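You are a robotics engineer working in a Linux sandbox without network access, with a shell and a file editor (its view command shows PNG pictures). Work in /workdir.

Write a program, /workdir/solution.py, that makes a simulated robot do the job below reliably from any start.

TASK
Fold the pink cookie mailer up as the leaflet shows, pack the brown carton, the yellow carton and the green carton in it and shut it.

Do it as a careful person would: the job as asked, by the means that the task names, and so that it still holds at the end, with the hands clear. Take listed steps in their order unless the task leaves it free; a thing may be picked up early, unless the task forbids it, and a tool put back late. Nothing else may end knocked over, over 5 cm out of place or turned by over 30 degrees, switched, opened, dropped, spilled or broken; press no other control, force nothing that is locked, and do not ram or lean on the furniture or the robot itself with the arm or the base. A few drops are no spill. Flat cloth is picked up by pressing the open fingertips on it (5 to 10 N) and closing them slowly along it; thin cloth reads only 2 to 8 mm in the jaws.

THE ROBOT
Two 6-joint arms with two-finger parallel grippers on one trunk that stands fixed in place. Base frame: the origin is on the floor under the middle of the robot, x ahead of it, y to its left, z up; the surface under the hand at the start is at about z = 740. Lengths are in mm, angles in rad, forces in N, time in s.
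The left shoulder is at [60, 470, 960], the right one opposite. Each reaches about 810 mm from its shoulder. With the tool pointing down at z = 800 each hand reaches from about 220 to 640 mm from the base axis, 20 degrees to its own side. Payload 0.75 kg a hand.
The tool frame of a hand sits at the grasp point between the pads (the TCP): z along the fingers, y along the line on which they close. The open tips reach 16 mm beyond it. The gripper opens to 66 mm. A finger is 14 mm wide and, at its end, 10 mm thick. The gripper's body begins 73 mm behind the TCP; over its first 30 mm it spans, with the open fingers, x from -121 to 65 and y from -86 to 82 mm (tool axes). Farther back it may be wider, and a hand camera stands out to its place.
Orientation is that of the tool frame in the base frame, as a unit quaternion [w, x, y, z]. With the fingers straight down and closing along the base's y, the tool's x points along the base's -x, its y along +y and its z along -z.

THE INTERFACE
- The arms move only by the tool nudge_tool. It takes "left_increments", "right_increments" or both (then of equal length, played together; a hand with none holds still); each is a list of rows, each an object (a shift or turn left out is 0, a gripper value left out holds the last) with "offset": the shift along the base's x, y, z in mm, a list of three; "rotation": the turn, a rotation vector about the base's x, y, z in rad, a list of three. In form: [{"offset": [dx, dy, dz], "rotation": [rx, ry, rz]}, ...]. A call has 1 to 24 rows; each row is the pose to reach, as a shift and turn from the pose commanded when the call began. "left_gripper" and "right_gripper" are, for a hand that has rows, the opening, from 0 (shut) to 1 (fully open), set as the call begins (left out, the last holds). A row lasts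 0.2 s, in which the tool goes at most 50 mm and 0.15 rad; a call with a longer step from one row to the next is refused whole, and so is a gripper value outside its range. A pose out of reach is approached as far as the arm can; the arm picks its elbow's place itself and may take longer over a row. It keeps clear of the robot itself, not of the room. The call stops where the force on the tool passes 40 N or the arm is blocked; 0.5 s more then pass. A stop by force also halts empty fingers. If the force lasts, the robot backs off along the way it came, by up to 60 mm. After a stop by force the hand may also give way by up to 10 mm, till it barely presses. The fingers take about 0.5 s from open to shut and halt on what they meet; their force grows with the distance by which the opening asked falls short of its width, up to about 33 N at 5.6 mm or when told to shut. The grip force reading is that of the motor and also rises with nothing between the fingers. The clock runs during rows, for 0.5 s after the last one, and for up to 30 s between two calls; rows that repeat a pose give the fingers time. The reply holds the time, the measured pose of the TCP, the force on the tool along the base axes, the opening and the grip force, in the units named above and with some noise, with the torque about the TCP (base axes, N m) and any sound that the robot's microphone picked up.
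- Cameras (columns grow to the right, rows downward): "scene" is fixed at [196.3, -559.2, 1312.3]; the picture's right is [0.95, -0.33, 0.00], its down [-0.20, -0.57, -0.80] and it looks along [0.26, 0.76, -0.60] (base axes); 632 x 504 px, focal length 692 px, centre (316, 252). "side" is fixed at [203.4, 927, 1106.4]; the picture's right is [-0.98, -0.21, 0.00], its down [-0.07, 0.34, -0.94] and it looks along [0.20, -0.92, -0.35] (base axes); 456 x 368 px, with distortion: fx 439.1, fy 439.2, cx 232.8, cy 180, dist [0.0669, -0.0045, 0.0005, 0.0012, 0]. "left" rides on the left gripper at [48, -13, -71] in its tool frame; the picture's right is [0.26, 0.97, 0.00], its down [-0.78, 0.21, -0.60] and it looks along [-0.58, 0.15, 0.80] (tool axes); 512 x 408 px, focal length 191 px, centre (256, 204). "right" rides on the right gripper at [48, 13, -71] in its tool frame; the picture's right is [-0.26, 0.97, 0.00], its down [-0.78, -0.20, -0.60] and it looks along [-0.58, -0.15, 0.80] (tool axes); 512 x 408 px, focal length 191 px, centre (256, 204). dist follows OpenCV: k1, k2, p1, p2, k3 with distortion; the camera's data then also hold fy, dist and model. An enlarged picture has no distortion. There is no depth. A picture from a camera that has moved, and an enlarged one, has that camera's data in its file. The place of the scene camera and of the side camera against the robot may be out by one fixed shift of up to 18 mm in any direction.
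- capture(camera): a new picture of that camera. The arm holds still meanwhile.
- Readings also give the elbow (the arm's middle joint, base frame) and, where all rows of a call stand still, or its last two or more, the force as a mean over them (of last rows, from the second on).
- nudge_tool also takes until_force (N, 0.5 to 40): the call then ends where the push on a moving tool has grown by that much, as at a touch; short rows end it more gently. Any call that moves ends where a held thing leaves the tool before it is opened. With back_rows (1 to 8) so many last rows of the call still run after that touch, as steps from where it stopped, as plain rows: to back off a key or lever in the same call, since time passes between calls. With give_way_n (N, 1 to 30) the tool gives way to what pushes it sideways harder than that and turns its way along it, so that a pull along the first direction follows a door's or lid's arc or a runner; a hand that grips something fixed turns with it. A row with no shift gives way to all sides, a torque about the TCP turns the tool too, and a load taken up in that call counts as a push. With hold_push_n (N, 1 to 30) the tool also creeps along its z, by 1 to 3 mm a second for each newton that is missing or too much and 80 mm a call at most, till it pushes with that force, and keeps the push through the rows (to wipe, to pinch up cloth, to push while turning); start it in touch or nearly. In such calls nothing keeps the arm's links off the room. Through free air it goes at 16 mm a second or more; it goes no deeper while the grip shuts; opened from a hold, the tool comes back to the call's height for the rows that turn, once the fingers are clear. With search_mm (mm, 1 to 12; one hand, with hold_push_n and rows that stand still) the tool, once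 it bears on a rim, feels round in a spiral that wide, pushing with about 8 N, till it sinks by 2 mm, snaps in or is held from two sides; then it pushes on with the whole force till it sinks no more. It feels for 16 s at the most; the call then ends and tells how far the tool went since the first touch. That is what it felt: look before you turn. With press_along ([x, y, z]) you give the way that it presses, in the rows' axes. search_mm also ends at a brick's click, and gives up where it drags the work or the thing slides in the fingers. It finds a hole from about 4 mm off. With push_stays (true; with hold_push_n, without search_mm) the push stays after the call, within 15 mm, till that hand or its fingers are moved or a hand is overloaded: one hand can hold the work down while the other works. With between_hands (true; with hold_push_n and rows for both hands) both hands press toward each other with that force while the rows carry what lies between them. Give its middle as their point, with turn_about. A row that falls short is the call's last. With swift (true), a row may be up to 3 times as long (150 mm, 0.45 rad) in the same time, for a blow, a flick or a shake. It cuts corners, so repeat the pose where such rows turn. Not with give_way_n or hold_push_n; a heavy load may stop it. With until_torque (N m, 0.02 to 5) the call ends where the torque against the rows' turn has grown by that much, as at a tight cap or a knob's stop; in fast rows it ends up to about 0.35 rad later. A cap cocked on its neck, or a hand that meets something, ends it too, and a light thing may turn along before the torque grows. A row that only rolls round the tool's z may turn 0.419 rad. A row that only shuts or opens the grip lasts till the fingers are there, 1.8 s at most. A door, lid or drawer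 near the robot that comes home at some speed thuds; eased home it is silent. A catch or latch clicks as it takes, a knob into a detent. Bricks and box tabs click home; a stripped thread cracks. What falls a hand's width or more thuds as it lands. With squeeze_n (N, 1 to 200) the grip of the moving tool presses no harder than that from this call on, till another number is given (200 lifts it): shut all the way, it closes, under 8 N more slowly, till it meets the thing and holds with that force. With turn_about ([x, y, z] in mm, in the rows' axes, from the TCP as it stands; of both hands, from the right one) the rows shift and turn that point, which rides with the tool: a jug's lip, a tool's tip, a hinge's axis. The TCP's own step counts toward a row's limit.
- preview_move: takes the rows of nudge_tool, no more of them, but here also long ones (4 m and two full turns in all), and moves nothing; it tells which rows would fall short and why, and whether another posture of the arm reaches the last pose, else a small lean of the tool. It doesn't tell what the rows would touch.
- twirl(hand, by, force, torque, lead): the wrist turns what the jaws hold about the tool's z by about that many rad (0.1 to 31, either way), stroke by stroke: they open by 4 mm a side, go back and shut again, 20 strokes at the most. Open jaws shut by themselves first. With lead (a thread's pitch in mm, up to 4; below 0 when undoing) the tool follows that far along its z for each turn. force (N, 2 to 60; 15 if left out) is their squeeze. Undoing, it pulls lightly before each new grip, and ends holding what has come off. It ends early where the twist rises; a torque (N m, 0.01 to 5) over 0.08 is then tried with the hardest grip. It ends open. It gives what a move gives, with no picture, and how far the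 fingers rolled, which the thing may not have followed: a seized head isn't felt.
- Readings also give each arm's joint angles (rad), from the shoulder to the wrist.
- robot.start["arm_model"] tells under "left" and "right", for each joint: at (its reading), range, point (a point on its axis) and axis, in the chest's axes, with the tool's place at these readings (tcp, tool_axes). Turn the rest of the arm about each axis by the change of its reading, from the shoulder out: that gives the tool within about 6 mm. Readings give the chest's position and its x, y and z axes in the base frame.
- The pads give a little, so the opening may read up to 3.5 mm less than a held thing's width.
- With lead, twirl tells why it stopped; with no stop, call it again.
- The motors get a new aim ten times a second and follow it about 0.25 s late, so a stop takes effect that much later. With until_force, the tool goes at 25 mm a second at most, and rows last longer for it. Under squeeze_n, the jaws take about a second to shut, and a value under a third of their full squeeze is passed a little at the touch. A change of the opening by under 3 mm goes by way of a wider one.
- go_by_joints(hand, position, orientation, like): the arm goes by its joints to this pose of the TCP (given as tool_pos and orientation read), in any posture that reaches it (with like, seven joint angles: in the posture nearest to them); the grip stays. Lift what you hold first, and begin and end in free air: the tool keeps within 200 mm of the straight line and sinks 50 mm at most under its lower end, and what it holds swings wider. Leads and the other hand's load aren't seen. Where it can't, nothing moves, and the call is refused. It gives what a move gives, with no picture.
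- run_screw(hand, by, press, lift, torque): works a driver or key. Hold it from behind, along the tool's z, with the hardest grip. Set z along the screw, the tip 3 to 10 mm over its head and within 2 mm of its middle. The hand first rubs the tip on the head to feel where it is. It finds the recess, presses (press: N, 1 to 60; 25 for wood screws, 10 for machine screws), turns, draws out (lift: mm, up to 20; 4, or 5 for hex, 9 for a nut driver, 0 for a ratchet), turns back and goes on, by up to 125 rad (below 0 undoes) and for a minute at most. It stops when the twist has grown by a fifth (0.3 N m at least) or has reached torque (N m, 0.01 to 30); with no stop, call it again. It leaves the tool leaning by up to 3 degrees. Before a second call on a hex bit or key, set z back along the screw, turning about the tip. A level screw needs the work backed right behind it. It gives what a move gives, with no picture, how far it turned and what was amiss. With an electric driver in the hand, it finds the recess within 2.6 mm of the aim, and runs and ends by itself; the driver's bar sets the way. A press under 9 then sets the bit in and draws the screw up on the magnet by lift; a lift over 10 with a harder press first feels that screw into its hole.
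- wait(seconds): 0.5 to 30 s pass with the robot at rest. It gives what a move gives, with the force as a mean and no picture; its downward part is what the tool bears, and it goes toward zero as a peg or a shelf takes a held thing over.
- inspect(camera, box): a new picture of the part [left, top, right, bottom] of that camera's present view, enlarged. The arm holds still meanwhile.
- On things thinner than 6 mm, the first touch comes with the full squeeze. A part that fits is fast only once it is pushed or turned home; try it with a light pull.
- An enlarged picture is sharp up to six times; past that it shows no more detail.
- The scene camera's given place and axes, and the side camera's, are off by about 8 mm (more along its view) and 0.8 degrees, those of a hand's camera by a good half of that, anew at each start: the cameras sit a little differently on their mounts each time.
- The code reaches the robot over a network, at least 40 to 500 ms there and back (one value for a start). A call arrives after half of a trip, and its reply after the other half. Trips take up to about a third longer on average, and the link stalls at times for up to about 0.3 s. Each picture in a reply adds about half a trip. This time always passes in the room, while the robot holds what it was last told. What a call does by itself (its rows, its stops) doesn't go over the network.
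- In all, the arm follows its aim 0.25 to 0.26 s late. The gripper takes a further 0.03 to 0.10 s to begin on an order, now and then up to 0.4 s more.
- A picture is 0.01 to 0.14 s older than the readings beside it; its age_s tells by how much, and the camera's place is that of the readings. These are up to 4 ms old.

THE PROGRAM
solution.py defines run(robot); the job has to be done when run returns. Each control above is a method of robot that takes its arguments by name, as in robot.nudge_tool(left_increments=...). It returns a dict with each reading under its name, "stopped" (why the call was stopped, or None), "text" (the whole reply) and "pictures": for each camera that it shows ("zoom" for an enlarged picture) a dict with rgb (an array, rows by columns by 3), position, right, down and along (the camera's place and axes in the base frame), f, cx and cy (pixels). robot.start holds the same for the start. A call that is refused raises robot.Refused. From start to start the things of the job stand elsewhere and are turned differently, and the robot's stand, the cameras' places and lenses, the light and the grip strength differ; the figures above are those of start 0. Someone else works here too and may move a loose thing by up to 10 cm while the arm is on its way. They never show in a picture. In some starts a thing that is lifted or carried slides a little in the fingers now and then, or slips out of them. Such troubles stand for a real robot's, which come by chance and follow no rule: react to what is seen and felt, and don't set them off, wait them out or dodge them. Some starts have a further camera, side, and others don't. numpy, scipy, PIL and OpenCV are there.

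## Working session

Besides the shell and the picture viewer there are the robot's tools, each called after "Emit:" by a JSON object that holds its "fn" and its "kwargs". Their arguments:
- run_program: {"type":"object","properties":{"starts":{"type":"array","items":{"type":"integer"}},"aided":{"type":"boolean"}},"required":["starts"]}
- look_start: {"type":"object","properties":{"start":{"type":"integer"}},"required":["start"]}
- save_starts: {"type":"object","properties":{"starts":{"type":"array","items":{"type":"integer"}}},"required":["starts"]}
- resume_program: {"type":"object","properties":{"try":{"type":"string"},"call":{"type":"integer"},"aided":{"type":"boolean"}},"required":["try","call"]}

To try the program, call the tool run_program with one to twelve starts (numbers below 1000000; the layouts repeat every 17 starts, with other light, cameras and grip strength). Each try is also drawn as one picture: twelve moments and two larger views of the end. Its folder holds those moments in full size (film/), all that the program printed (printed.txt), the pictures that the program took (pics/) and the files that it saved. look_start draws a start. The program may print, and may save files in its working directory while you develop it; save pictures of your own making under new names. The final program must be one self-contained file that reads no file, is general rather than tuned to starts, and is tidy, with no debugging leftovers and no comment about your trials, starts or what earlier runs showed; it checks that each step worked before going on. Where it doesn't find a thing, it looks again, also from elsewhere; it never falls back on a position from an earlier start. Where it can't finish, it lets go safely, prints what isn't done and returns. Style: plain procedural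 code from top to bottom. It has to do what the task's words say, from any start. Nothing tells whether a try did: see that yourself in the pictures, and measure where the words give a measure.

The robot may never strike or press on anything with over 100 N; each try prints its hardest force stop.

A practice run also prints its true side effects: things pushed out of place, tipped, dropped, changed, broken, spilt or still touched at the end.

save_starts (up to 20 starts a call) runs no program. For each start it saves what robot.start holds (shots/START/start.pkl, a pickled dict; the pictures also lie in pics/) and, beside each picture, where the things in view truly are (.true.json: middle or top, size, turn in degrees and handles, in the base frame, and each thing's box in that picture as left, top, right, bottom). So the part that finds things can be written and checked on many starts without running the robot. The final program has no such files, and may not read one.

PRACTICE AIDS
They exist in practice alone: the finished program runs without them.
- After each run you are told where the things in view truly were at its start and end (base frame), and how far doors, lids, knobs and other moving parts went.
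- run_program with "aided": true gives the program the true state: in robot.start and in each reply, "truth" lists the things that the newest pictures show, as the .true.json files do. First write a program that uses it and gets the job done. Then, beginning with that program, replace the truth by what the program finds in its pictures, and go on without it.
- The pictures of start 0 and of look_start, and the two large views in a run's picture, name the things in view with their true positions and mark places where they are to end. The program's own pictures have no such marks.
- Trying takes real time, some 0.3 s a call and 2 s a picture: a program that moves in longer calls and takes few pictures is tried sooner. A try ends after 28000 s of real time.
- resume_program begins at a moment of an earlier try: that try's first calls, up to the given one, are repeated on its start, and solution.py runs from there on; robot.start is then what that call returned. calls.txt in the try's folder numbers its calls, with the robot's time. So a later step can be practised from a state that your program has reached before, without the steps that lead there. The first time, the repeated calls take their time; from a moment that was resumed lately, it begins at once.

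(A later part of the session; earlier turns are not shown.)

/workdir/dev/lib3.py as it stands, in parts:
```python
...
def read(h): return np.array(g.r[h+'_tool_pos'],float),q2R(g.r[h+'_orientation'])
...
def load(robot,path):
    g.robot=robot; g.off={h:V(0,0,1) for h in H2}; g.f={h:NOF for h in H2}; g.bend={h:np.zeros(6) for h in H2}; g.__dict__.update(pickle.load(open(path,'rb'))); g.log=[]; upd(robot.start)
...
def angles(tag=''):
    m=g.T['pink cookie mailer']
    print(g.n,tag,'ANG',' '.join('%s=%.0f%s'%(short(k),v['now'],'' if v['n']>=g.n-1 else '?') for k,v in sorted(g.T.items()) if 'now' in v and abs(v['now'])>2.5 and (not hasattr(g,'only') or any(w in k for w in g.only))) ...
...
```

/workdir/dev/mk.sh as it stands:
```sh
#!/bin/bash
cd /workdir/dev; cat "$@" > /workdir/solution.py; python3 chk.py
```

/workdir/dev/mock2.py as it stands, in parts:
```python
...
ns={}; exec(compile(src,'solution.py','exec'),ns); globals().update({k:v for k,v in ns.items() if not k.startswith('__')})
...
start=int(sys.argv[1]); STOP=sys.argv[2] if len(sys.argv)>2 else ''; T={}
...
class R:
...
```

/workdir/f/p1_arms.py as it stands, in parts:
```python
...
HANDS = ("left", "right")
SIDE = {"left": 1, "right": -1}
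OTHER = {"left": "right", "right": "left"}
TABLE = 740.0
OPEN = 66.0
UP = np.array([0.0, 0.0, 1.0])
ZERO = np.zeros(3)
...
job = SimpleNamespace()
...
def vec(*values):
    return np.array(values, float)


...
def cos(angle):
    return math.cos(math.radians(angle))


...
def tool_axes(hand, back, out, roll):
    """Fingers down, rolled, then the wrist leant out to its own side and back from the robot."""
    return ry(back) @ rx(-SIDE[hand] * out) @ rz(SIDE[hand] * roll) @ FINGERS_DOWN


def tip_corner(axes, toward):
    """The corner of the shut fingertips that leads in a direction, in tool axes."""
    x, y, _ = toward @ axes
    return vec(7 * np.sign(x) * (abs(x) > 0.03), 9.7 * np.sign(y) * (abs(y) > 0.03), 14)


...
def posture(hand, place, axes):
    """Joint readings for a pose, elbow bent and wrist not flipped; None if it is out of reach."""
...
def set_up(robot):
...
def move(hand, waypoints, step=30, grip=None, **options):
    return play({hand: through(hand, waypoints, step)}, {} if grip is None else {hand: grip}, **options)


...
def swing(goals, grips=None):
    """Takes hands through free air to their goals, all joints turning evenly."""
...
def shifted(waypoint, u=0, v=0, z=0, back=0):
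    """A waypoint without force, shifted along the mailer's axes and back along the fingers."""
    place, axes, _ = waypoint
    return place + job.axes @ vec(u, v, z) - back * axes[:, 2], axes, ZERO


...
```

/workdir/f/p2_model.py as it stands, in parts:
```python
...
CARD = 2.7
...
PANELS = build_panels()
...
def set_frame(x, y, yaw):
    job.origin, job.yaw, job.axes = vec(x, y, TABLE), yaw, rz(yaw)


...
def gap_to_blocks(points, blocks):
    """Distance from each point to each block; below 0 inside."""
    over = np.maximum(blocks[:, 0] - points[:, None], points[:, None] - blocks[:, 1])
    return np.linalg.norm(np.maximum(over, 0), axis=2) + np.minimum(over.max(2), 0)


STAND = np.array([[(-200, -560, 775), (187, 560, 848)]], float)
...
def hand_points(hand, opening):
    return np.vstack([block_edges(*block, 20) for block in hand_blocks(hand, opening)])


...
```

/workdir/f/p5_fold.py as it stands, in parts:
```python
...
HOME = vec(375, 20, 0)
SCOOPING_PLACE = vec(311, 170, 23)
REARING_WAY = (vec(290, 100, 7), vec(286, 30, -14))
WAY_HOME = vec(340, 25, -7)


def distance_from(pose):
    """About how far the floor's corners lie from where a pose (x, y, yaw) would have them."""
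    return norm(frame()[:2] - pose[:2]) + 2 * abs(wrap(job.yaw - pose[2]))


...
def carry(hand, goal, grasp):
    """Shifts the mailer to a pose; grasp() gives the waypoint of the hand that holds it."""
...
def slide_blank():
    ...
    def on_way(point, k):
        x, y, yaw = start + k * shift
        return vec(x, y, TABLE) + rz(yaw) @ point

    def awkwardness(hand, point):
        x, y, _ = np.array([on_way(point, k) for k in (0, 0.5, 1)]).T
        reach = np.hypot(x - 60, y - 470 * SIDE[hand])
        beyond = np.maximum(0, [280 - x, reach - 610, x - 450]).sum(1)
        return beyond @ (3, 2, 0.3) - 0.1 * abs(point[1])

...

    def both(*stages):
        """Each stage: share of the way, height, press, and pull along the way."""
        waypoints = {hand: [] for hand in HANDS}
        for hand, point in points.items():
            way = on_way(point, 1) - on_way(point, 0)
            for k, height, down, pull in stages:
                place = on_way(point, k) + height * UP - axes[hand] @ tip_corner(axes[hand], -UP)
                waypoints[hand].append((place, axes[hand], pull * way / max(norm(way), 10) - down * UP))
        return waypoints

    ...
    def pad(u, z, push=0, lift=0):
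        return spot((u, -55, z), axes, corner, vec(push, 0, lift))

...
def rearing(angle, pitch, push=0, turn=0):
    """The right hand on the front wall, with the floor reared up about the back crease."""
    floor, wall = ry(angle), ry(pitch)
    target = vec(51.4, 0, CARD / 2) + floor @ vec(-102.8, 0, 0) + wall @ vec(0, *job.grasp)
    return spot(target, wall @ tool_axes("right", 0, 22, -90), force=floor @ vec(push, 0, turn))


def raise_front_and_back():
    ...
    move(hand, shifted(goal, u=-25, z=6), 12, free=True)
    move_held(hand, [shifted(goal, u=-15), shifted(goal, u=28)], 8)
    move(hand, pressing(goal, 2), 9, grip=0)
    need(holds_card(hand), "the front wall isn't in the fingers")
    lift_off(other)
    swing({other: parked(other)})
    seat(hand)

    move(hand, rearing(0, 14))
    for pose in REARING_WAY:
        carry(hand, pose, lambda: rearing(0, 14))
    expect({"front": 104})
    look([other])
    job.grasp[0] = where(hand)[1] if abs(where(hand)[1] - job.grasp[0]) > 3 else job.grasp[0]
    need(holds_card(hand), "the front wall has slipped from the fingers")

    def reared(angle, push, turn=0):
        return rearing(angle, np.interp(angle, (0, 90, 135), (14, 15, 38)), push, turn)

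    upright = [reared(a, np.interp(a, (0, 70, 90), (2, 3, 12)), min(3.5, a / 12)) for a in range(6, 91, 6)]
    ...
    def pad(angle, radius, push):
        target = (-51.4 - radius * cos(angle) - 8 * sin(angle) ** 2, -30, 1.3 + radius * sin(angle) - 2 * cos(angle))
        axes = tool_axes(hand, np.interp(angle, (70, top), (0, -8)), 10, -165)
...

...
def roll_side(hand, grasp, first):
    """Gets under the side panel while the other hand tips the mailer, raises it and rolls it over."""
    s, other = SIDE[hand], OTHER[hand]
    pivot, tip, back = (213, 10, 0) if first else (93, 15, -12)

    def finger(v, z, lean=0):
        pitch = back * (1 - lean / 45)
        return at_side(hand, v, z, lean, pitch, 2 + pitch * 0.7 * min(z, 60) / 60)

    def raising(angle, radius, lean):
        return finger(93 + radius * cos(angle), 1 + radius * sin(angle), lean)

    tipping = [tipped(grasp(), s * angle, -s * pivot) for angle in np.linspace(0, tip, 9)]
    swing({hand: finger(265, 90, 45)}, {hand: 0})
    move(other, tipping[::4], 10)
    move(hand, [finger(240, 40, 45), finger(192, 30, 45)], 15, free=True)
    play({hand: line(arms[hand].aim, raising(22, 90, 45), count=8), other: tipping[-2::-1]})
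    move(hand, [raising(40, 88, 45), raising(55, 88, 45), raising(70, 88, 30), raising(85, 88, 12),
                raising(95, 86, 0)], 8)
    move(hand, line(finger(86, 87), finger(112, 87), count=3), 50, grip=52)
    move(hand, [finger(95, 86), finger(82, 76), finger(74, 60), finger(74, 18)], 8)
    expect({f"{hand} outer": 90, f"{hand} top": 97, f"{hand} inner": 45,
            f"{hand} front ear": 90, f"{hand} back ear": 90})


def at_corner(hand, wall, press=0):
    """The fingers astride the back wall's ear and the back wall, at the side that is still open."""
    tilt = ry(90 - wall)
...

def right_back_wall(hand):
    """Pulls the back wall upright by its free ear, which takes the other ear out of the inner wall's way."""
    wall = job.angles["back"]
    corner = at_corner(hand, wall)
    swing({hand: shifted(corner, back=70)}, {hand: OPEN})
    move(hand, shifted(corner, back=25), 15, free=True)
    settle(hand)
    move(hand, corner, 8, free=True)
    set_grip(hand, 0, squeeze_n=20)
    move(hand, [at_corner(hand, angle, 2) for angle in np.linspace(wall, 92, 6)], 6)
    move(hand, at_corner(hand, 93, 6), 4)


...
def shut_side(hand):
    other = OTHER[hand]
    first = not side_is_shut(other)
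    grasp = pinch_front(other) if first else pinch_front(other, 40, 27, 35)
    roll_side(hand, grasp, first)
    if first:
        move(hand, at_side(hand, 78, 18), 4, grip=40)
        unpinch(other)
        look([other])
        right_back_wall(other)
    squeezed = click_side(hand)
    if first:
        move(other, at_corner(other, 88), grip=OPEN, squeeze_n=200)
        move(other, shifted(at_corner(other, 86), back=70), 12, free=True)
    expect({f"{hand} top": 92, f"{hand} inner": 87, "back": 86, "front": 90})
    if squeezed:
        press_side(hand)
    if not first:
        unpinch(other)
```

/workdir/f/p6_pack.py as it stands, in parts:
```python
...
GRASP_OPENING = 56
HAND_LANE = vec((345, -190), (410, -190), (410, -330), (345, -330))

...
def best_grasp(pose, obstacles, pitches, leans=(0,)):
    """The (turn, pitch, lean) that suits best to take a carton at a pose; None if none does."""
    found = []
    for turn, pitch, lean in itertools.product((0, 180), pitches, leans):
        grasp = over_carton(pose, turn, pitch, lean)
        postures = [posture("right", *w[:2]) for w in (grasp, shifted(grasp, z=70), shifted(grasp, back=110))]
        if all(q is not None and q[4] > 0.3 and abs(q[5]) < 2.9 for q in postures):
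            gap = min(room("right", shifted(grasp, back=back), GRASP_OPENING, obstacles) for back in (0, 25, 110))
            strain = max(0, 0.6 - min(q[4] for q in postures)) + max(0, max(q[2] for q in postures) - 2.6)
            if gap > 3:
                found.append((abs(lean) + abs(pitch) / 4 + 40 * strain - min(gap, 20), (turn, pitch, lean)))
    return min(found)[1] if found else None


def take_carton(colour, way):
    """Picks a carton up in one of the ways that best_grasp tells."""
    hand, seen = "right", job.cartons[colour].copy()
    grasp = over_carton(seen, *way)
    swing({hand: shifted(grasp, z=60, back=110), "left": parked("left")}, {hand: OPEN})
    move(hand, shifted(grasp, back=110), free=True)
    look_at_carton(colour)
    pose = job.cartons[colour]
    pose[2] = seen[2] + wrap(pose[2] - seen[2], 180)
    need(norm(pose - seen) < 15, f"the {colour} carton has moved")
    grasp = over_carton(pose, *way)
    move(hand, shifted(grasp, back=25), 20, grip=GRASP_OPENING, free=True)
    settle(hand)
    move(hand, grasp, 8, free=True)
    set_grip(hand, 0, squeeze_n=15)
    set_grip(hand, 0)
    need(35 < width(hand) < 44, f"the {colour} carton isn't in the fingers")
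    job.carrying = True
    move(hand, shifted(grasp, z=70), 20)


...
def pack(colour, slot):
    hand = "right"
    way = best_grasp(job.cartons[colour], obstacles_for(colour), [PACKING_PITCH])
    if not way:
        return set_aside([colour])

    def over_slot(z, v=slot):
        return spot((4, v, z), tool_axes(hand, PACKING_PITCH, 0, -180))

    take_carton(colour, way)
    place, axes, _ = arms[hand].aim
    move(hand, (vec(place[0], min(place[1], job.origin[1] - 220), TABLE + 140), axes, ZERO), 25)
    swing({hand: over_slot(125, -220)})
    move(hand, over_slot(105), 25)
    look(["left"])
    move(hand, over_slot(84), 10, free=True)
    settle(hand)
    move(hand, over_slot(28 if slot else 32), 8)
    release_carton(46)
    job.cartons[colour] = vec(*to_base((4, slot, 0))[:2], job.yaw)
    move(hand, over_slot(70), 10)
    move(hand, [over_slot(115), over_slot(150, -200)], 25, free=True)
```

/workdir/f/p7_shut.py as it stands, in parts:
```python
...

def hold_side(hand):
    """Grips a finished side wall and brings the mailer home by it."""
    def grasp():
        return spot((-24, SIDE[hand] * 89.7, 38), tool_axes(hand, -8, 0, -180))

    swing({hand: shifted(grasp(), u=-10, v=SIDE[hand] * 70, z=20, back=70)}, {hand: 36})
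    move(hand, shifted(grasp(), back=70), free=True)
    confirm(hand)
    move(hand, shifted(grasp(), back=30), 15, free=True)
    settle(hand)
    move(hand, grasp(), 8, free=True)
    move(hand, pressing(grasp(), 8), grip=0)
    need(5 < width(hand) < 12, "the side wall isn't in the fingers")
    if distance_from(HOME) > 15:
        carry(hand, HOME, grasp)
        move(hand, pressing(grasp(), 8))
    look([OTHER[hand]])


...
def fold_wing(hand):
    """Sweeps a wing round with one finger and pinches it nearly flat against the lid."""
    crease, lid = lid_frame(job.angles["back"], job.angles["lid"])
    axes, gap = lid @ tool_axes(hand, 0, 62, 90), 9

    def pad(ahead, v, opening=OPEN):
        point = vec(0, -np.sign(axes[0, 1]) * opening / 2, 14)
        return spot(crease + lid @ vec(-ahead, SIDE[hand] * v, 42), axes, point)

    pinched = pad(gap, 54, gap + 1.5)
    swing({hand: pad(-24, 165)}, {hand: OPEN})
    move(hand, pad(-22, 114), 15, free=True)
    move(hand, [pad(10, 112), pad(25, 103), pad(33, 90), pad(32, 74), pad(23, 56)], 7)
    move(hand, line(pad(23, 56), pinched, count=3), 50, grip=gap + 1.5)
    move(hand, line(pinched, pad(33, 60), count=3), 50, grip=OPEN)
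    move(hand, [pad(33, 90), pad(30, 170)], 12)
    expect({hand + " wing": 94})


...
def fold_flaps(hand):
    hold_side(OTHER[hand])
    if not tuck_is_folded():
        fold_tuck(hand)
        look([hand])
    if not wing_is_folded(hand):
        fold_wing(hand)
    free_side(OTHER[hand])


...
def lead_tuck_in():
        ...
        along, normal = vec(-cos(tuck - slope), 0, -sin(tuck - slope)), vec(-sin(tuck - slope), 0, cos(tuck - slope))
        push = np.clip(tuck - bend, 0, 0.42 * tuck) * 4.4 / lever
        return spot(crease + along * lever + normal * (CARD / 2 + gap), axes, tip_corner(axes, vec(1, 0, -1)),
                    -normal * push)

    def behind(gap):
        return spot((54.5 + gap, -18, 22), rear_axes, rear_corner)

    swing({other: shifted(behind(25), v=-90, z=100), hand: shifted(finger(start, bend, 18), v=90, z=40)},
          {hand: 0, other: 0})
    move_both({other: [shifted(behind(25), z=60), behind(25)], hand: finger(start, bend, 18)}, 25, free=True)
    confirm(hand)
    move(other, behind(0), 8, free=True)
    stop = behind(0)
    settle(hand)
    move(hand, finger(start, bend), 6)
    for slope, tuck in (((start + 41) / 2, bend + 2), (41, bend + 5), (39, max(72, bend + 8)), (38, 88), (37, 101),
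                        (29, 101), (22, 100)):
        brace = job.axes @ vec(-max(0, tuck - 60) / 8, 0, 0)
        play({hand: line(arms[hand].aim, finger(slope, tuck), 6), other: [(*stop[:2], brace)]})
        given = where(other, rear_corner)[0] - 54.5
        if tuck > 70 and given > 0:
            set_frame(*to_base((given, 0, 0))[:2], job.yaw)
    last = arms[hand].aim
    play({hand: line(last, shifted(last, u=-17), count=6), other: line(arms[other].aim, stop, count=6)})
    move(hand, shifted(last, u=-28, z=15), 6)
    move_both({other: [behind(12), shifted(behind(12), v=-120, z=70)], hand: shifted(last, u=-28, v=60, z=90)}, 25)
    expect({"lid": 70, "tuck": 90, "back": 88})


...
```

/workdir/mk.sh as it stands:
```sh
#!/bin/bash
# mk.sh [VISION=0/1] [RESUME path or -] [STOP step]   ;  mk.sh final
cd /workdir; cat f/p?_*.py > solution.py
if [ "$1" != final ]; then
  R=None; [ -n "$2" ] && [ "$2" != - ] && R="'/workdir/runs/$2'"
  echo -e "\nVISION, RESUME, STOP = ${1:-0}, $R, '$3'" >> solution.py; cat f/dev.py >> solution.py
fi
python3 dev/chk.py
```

```bash
cd /workdir; python3 - <<'EOF'
import numpy as np,cv2
H=np.load('/tmp/H.npy'); H=-cv2.dilate(-H,np.ones((3,3)))
xs=np.arange(-60,860,5); ys=np.arange(-560,700,5)
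print('     '+' '.join('%3d'%x for x in range(240,600,15)))
for y in range(-120,-380,-15):
    print('%4d '%y+' '.join(('%3d'%H[(y+560)//5,(x+60)//5]) if H[(y+560)//5,(x+60)//5]<60 else '  .' for x in range(240,600,15)))
EOF
cat > /tmp/t.py <<'EOF'
import sys; sys.argv=['x','12','nothing']
s=open('/workdir/dev/mock2.py').read().split("r=R()")[0]; exec(s)
r=R(); set_up(r); job.carrying=False; job.cartons={}; job.trusted=[]
for pose in ((385,5,0),(390,0,0),(390,-10,0),(385,0,-6),(390,0,6)):
    print('=====',pose)
    job.angles={k:90. for k in PANELS if k!='floor'}; job.angles.update(lid=0,tuck=54,back=86); job.changed=set(); set_frame(*pose)
    import io,contextlib; b=io.StringIO()
    with contextlib.redirect_stdout(b):
        ns['look'](); ns['lower_lid'](); ns['look'](); ns['lead_tuck_in'](); ns['look'](); ns['press_lid']()
    import re
    for l in b.getvalue().split('\n'):
        if 'REACH' in l: print(l)
        elif 'stand' in l or '-r:' in l: print(l.split()[0:2],re.findall(r'\S+(?:stand|-r:\S+) \S+',l))
EOF
python3 /tmp/t.py
```

```text
     240 255 270 285 300 315 330 345 360 375 390 405 420 435 450 465 480 495 510 525 540 555 570 585
-120   .  57  37  29  17  16  17  28  29  24  25  24  19  16  16  11  14  33  50   .   .   .   .   .
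-135   .   .  50  43  36  40  34  33  39  38  36  31  28  26  26  21  18  29  37   .   .   .   .   .
-150   .   .   .   .  54  51  44  38  35  29  34  30  29  27  29  24  18  30  34   .   .   .   .   .
-165   .   .   .   .   .  54  54  54  26  14  15  15  29  26  26  24  25  36  33   .   .  48   .   .
-180   .   .   .   .   .  57  57  58  24  24  24  24  31  37  37  34  36  39  36  29  31  42   .   .
-195   .   .   .   .   .   .   .  53  26  26  26  34  37  30  27  49  45  42  35  28  25  52   .   .
-210   .   .   .   .   .   .   .  45  31  31  29  32  34  33  34  55  51  40  36  35  31  59   .   .
-225   .   .   .   .   .   .   .  43  34  34  34  43  44  44  47  53  49  45  41  34  35   .   .   .
-240   .   .   .   .   .   .   .  45  42  42  42  45   .   .   .   .   .   .   .  52  49   .   .   .
-255   .   .   .   .   .   .   .  46  46  46  48  48   .   .   .   .   .   .   .   .   .   .   .   .
-270   .   .   .   .   .   .   .  42  42  42  53  53   .   .   .   .   .   .   .   .   .   .   .   .
-285   .   .   .   .   .   .   .  44  44  44   .  59   .   .   .   .   .   .   .   .   .   .   .   .
-300   .   .   .   .   .   .   .  47  47  47   .   .   .   .   .   .   .   .   .   .   .   .   .   .
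-315   .   .   .   .   .   .   .  49  49  49   .   .   .   .   .   .   .   .   .   .   .   .   .   .
-330   .   .   .   .   .   .   .  52  52  52   .   .   .   .   .   .   .   .   .   .   .   .   .   .
-345   .   .   .   .   .   .   .   .   .   .   .   .   .   .   .   .   .   .   .   .   .   .   .   .
-360   .   .   .   .   .   .   .   .   .   .   .   .   .   .   .   .   .   .   .   .   .   .   .   .
-375   .   .   .   .   .   .   .   .   .   .   .   .   .   .   .   .   .   .   .   .   .   .   .   .
===== (385, 5, 0)
   REACH lead_tuck_in:1606 right 6 7 [0.57, 1.2, 0.77, 0.99, 1.25, -1.83]
   REACH lead_tuck_in:1608 right 0 4 [0.58, 1.17, 0.83, 1.0, 1.22, -1.86]
['lead_tuck_in:1620', 'r:rail-lid'] ['l:plate-stand 6@5/6']
   REACH lead_tuck_in:1620 left 3 6 [1.0, 0.59, 2.09, 2.87, 0.65, -3.01]
['lead_tuck_in:1621', 'l:plate-stand'] ['l:plate-stand -2@2/4']
   REACH lead_tuck_in:1621 left 0 4 [1.02, 0.57, 2.11, 2.9, 0.65, -3.02]
===== (390, 0, 0)
   REACH lead_tuck_in:1606 right 6 7 [0.56, 1.21, 0.75, 0.99, 1.26, -1.83]
   REACH lead_tuck_in:1608 right 0 4 [0.56, 1.18, 0.81, 1.0, 1.24, -1.86]
   REACH lead_tuck_in:1620 left 5 6 [1.01, 0.59, 2.08, 2.88, 0.64, -3.01]
['lead_tuck_in:1621', 'l:plate-stand'] ['l:plate-stand 2@3/4']
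   REACH lead_tuck_in:1621 left 0 4 [1.02, 0.58, 2.08, 2.89, 0.63, -3.01]
===== (390, -10, 0)
   REACH lead_tuck_in:1606 right 6 7 [0.54, 1.18, 0.81, 0.99, 1.25, -1.87]
   REACH lead_tuck_in:1620 left 4 6 [1.02, 0.61, 2.03, 2.88, 0.61, -3.01]
['lead_tuck_in:1621', 'l:plate-stand'] ['l:plate-stand 2@3/4']
   REACH lead_tuck_in:1621 left 0 4 [1.03, 0.59, 2.05, 2.9, 0.61, -3.02]
===== (385, 0, -6)
['lead_tuck_in:1621', 'l:plate-stand'] ['l:plate-stand 4@3/4']
===== (390, 0, 6)
['fr', 'lower_lid:1573'] ['l:plate-stand 2@1/5']
   REACH lower_lid:1573 left 0 5 [0.87, 0.39, 2.41, 2.78, 0.76, -3.01]
   REACH lower_lid:1575 left 0 1 [1.0, 0.69, 2.07, 2.93, 0.71, -3.05]
['fr', 'lower_lid:1579'] ['l:plate-stand 2@3/6']
   REACH lower_lid:1579 left 0 6 [1.02, 0.69, 2.08, 2.96, 0.72, -3.07]
   REACH lead_tuck_in:1606 left 2 7 [0.92, 0.28, 2.03, 2.63, 0.3, -2.72]
   REACH lead_tuck_in:1606 right 3 7 [0.57, 1.27, 0.41, 0.93, 1.49, -1.66]
   REACH lead_tuck_in:1608 right 0 4 [0.57, 1.34, 0.47, 0.94, 1.41, -1.76]
   REACH lead_tuck_in:1611 left 0 4 [0.95, 0.36, 1.96, 2.74, 0.29, -2.81]
   REACH lead_tuck_in:1615 left 4 5 [1.01, 0.41, 2.02, 2.97, 0.39, -3.02]
   REACH lead_tuck_in:1615 right 0 5 [0.59, 1.21, 0.74, 0.97, 1.32, -1.87]
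   REACH lead_tuck_in:1615 left 0 5 [1.02, 0.42, 2.03, 3.0, 0.41, -3.04]
   REACH lead_tuck_in:1615 right 0 5 [0.59, 1.21, 0.74, 0.97, 1.32, -1.87]
   REACH lead_tuck_in:1615 left 0 2 [1.05, 0.48, 2.05, 3.08, 0.49, -3.1]
   REACH lead_tuck_in:1615 right 0 2 [0.59, 1.21, 0.74, 0.97, 1.32, -1.87]
   REACH lead_tuck_in:1615 left 0 2 [1.04, 0.51, 2.04, 3.07, 0.51, -3.09]
   REACH lead_tuck_in:1615 right 0 2 [0.59, 1.21, 0.74, 0.97, 1.32, -1.87]
   REACH lead_tuck_in:1615 left 0 2 [1.03, 0.53, 2.03, 3.05, 0.52, -3.08]
   REACH lead_tuck_in:1615 right 0 2 [0.59, 1.21, 0.74, 0.97, 1.32, -1.87]
   REACH lead_tuck_in:1615 left 0 3 [1.02, 0.55, 2.03, 3.04, 0.54, -3.08]
   REACH lead_tuck_in:1615 right 0 3 [0.59, 1.21, 0.74, 0.97, 1.32, -1.87]
   REACH lead_tuck_in:1615 left 0 3 [1.03, 0.59, 2.03, 3.06, 0.58, -3.1]
   REACH lead_tuck_in:1615 right 0 3 [0.59, 1.21, 0.74, 0.97, 1.32, -1.87]
['lead_tuck_in:1620', 'r:rail-lid'] ['l:plate-stand 5@5/6']
   REACH lead_tuck_in:1620 left 0 6 [1.04, 0.61, 2.03, 3.08, 0.6, -3.11]
   REACH lead_tuck_in:1620 right 0 6 [0.59, 1.21, 0.74, 0.97, 1.32, -1.87]
['lead_tuck_in:1621', 'l:plate-stand'] ['l:plate-stand -2@2/4']
   REACH lead_tuck_in:1621 left 0 4 [1.08, 0.59, 2.06, 3.15, 0.61, -3.14]
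   REACH lead_tuck_in:1622 left 0 7 [1.09, 0.47, 2.14, 3.16, 0.57, -3.15]
   REACH lead_tuck_in:1622 right 0 7 [0.58, 1.29, 0.59, 0.95, 1.37, -1.81]
   REACH press_lid:1639 left 2 3 [0.98, 0.51, 2.0, 2.94, 0.48, -3.01]
   REACH press_lid:1641 left 0 11 [0.98, 0.53, 2.0, 2.94, 0.49, -3.01]
   REACH press_lid:1642 left 0 2 [0.98, 0.65, 1.98, 2.98, 0.59, -3.05]
   REACH press_lid:1643 left 0 11 [0.98, 0.64, 1.98, 2.97, 0.58, -3.05]
```

```bash
cd /workdir; python3 - <<'EOF'
import re
def sub(f,a,b,n=1):
    s=open(f).read(); assert s.count(a)>=1,(f,a); open(f,'w').write(s.replace(a,b) if n==0 else s.replace(a,b,n))
f='f/p5_fold.py'
sub(f,'SCOOPING_PLACE = vec(311, 170, 23)','SCOOPING_PLACE = vec(313, 168, 23)')
sub(f,'REARING_WAY = (vec(290, 100, 7), vec(286, 30, -14))','REARING_WAY = (vec(295, 105, 9), vec(287, 30, -14))')
sub(f,'WAY_HOME = vec(340, 25, -7)','WAY_HOME = vec(340, 25, -7)\nCLOSING_PLACE = vec(385, 0, -8)')
sub(f,'''    move(hand, rearing(0, 14))
    for pose in REARING_WAY:
        carry(hand, pose, lambda: rearing(0, 14))
''','''    for pose in REARING_WAY:
        carry(hand, pose, lambda: rearing(0, np.interp(job.origin[1], (110, 170), (14, 0))))
''')
sub(f,'[finger(240, 40, 45), finger(192, 30, 45)]','[finger(240, 48, 45), finger(192, 30, 45)]')
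sub(f,'''    swing({hand: shifted(corner, back=70)}, {hand: OPEN})
    move(hand, shifted(corner, back=25), 15, free=True)''','''    swing({hand: shifted(corner, v=SIDE[hand] * 40, z=20, back=70)}, {hand: OPEN})
    move(hand, [shifted(corner, back=70), shifted(corner, back=25)], 15, free=True)''')
sub(f,'''        move(other, shifted(at_corner(other, 86), back=70), 12, free=True)
''','''        clear = shifted(at_corner(other, 86), back=70)
        move(other, [clear, shifted(clear, v=SIDE[other] * 50, z=20)], 14, free=True)
''')
f='f/p7_shut.py'
sub(f,'''def hold_side(hand):
    """Grips a finished side wall and brings the mailer home by it."""''','''def hold_side(hand, place):
    """Grips a finished side wall and brings the mailer to a place by it."""''')
sub(f,'''    if distance_from(HOME) > 15:
        carry(hand, HOME, grasp)''','''    if distance_from(place) > 8:
        carry(hand, place, grasp)''')
sub(f,'    hold_side(OTHER[hand])\n','    hold_side(OTHER[hand], HOME if hand == "left" else CLOSING_PLACE)\n')
sub(f,'''    swing({hand: pad(-24, 165)}, {hand: OPEN})
    move(hand, pad(-22, 114), 15, free=True)''','''    swing({hand: shifted(pad(-10, 185), z=90)}, {hand: OPEN})
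    move(hand, [pad(-22, 160), pad(-22, 114)], 18, free=True)''')
sub(f,'shifted(behind(25), v=-90, z=100)','shifted(behind(25), u=-20, v=-140, z=100)')
sub(f,'shifted(last, u=-28, z=15), 6)','shifted(last, u=-25, z=17), 6)')
sub(f,'hand: shifted(last, u=-28, v=60, z=90)','hand: shifted(last, u=-20, v=60, z=90)')
sub('f/p6_pack.py','HAND_LANE = vec((345, -190), (410, -190), (410, -330), (345, -330))','HAND_LANE = vec((345, -100), (545, -100), (545, -205), (345, -205))')
EOF
./mk.sh 0; (for s in 0 1 2 3 4 5 6 7 8; do echo "S$s"; python3 dev/mock2.py $s raise_front_and_back 2>&1; done > /tmp/a.txt &  for s in 9 10 11 13 14 15 16; do echo "S$s"; python3 dev/mock2.py $s raise_front_and_back 2>&1; done > /tmp/b.txt; wait); cat /tmp/a.txt /tmp/b.txt | grep -v -E '^mock|raise_front|^[0-9]+ clear_work' | cut -c1-200
```

```text
S0
clear_work_area: the right hand can't reach [485. -68. 939.]
clear_work_area: the right hand can't reach [485. -68. 939.]
clear_work_area: the right hand can't reach [485. -68. 939.]
clear_work_area: the right hand can't reach [485. -68. 939.]
clear_work_area: the right hand can't reach [485. -68. 939.]
Not done: clear_work_area didn't work
S1
99 slide_blank () {'brown': [420.0, -250.0, 0.0], 'yellow': [330.0, -250.0, 0.0], 'green': [510.0, -250.0, 0.0]}
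S2
98 slide_blank () {'brown': [570.0, -250.0, 0.0], 'yellow': [480.0, -250.0, 0.0], 'green': [390.0, -250.0, 0.0]}
S3
99 slide_blank () {'brown': [320.0, -250.0, 0.0], 'yellow': [410.0, -250.0, 0.0], 'green': [530.0, -250.0, 0.0]}
S4
105 slide_blank () {'brown': [540.0, -250.0, 0.0], 'yellow': [290.0, -250.0, 0.0], 'green': [450.0, -250.0, 0.0]}
S5
clear_work_area: the right hand can't reach [ 549. -133.  933.]
clear_work_area: the right hand can't reach [ 549. -133.  933.]
clear_work_area: the right hand can't reach [ 549. -133.  933.]
clear_work_area: the right hand can't reach [ 549. -133.  933.]
clear_work_area: the right hand can't reach [ 549. -133.  933.]
clear_work_area: the right hand can't reach [ 549. -133.  933.]
Not done: clear_work_area didn't work
S6
clear_work_area: the right hand can't reach [506. -85. 939.]
clear_work_area: the right hand can't reach [506. -85. 939.]
clear_work_area: the right hand can't reach [506. -85. 939.]
clear_work_area: the right hand can't reach [506. -85. 939.]
clear_work_area: the right hand can't reach [506. -85. 939.]
Not done: clear_work_area didn't work
S7
clear_work_area: the right hand can't reach [470. -45. 939.]
clear_work_area: the right hand can't reach [470. -45. 939.]
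clear_work_area: the right hand can't reach [470. -45. 939.]
clear_work_area: the right hand can't reach [470. -45. 939.]
clear_work_area: the right hand can't reach [470. -45. 939.]
clear_work_area: the right hand can't reach [470. -45. 939.]
Not done: clear_work_area didn't work
S8
   REACH take_carton:1376<set_aside:1412 right 3 4 [0.65, 1.18, 0.6, 0.1, 1.06, 2.83]
   REACH take_carton:1377<set_aside:1412 right 0 1 [0.65, 1.18, 0.6, 0.1, 1.06, 2.83]
   REACH take_carton:1378<set_aside:1412 right 0 1 [0.65, 1.18, 0.6, 0.1, 1.06, 2.83]
120 slide_blank () {'brown': [340.0, -250.0, 0.0], 'yellow': [460.0, -250.0, 0.0], 'green': [550.0, -250.0, 0.0]}
S9
101 slide_blank () {'brown': [320.0, -250.0, 0.0], 'yellow': [520.0, -250.0, 0.0], 'green': [420.0, -250.0, 0.0]}
   fr slide_blank:1043 r:cam-stand -11@5/6
      slide_blank:1044 r:cam-stand -11@3/7
      slide_blank:1045 r:cam-stand -11@0/26
S10
74 slide_blank () {'brown': [440.0, -250.0, 0.0], 'yellow': [350.0, -250.0, 0.0], 'green': [592.0, -113.0, -72.0]}
S11
72 slide_blank () {'brown': [340.0, -250.0, 0.0], 'yellow': [542.0, -311.0, 15.0], 'green': [430.0, -250.0, 0.0]}
S13
77 slide_blank () {'brown': [330.0, -250.0, 0.0], 'yellow': [440.0, -250.0, 0.0], 'green': [592.0, -176.0, 104.0]}
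   SW slide_blank:1041 l:d405-leaflet -22@6/14
   fr slide_blank:1043 l:d405-leaflet -37@5/6
      slide_blank:1044 l:d405-leaflet -39@3/7
      slide_blank:1045 l:d405-leaflet -39@0/31
S14
108 slide_blank () {'brown': [430.0, -250.0, 0.0], 'yellow': [550.0, -250.0, 0.0], 'green': [320.0, -250.0, 0.0]}
S15
115 slide_blank () {'brown': [490.0, -250.0, 0.0], 'yellow': [400.0, -250.0, 0.0], 'green': [310.0, -250.0, 0.0]}
S16
104 slide_blank () {'brown': [510.0, -250.0, 0.0], 'yellow': [420.0, -250.0, 0.0], 'green': [330.0, -250.0, 0.0]}
   fr slide_blank:1043 l:d405-leaflet 5@5/6
      slide_blank:1044 l:d405-leaflet 3@3/7
   REACH slide_blank:1044 right 2 7 [0.97, 1.17, 0.64, 0.2, 1.08, 0.9]
      slide_blank:1045 l:d405-leaflet 3@0/25
   REACH slide_blank:1045 right 0 25 [0.97, 1.17, 0.64, 0.2, 1.08, 0.9]
```

```bash
cd /workdir; cat > sub.py <<'EOF'
def sub(f,a,b,n=1):
    f='/workdir/f/'+f if '/' not in f else f
    s=open(f).read(); assert s.count(a)>=1,(f,a); assert n==0 or s.count(a)==1,('many',f,a); open(f,'w').write(s.replace(a,b))
def between(f,a,b,new):
    """replace from the start of a up to (not including) b"""
    f='/workdir/f/'+f; s=open(f).read(); i=s.index(a); j=s.index(b,i+1) if b else len(s); open(f,'w').write(s[:i]+new+s[j:])
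EOF
python3 - <<'EOF'
from sub import *
between('p5_fold.py','    def awkwardness(hand, point):','    def both(*stages):','''    def awkwardness(hand, point, axes):
        cost = -0.1 * abs(point[1])
        for k in (0, 0.5, 1):
            place = on_way(point, k) - axes @ tip_corner(axes, -UP)
            q, bulk = posture(hand, place, axes), hand_points(hand, 0) @ axes.T + place
            cost += 500 if q is None else 300 * max(0, q[1] - 1.05)
            cost += 3 * max(0, 280 - place[0]) + 0.3 * max(0, place[0] - 450)
            cost += 8 * max(0, 12 - gap_to_blocks(bulk, STAND).min()) + 8 * max(0, bulk[:, 0].max() - 570)
        return cost

    points, axes = {}, {}
    for hand in HANDS:
        s = SIDE[hand] * np.sign(cos(start[2] + shift[2] / 2))
        choice = [(vec(u, s * v, CARD + 0.6), tool_axes(hand, *leaning))
                  for leaning in ((0, 18, 0), (15, 18, 0), (0, 22, 90))
                  for u, v in ((25, 180), (25, 125), (78, 112), (160, 105), (80, 60), (150, 60))]
        points[hand], axes[hand] = min(choice, key=lambda way: awkwardness(hand, *way))

''')
sub('p6_pack.py','(grasp, shifted(grasp, z=70), shifted(grasp, back=110))]','(grasp, shifted(grasp, z=70), shifted(grasp, z=25, back=110))]')
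sub('p6_pack.py','shifted(grasp, z=60, back=110), "left"','shifted(grasp, z=25, back=110), "left"')
sub('p6_pack.py','q is not None and q[4] > 0.3 and abs(q[5]) < 2.9','q is not None and q[1] < 1.16 and q[4] > 0.3 and abs(q[5]) < 2.9')
sub('p6_pack.py','''    move(hand, (vec(place[0], min(place[1], job.origin[1] - 220), TABLE + 140), axes, ZERO), 25)
    swing({hand: over_slot(125, -220)})
''','''    move(hand, (vec(place[0], min(place[1], job.origin[1] - 280), TABLE + 100), axes, ZERO), 25)
    swing({hand: over_slot(105, -280)})
''')
sub('p6_pack.py','''    move(hand, over_slot(105), 25)
''','''    move(hand, over_slot(100), 25)
''')
EOF
./mk.sh 0; (for s in 0 5 6 7 8; do echo "S$s"; python3 dev/mock2.py $s raise_front_and_back 2>&1; done > /tmp/a.txt &  for s in 9 13 16; do echo "S$s"; python3 dev/mock2.py $s raise_front_and_back 2>&1; done > /tmp/b.txt; python3 dev/mock2.py 10 fold_flaps | sed -n '/ pack /,$p' >> /tmp/b.txt; wait); cat /tmp/a.txt /tmp/b.txt | grep -v -E '^mock|raise_front|^[0-9]+ clear_work' | cut -c1-200
```

```text
S0
105 slide_blank () {'brown': [440.0, -250.0, 0.0], 'yellow': [350.0, -250.0, 0.0], 'green': [530.0, -250.0, 0.0]}
S5
69 slide_blank () {'brown': [400.0, -250.0, 0.0], 'yellow': [560.0, -250.0, 0.0], 'green': [478.0, -259.0, 82.0]}
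S6
101 slide_blank () {'brown': [440.0, -250.0, 0.0], 'yellow': [350.0, -250.0, 0.0], 'green': [550.0, -250.0, 0.0]}
S7
73 slide_blank () {'brown': [500.0, -305.0, 78.0], 'yellow': [340.0, -250.0, 0.0], 'green': [430.0, -250.0, 0.0]}
S8
126 slide_blank () {'brown': [340.0, -250.0, 0.0], 'yellow': [460.0, -250.0, 0.0], 'green': [550.0, -250.0, 0.0]}
S9
100 slide_blank () {'brown': [320.0, -250.0, 0.0], 'yellow': [520.0, -250.0, 0.0], 'green': [420.0, -250.0, 0.0]}
   fr slide_blank:1049 r:cam-stand 6@5/6
      slide_blank:1050 r:cam-stand 6@3/7
      slide_blank:1051 r:cam-stand 6@0/26
S13
77 slide_blank () {'brown': [330.0, -250.0, 0.0], 'yellow': [440.0, -250.0, 0.0], 'green': [592.0, -176.0, 104.0]}
   fr slide_blank:1049 l:rail-leaflet -4@5/6
      slide_blank:1050 l:rail-leaflet -6@2/7
      slide_blank:1051 l:rail-leaflet -6@0/31
S16
106 slide_blank () {'brown': [510.0, -250.0, 0.0], 'yellow': [420.0, -250.0, 0.0], 'green': [330.0, -250.0, 0.0]}
512 pack ('brown', 45.5) {'brown': [440.0, -250.0, 0.0], 'yellow': [350.0, -250.0, 0.0], 'green': [592.0, -113.0, -72.0]}
562 pack ('yellow', -45.5) {'brown': [379.0, 66.0, 0.0], 'yellow': [350.0, -250.0, 0.0], 'green': [592.0, -113.0, -72.0]}
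611 pack ('green', 0) {'brown': [379.0, 66.0, 0.0], 'yellow': [379.0, -26.0, 0.0], 'green': [592.0, -113.0, -72.0]}
644 pack ('green', 0) {'brown': [379.0, 66.0, 0.0], 'yellow': [379.0, -26.0, 0.0], 'green': [570.0, -250.0, 0.0]}
      release_carton:1393<pack:1455 r:tip-brown 1@0/1 r:tip-yellow 1@0/1
688 fold_flaps ('left',) 
```

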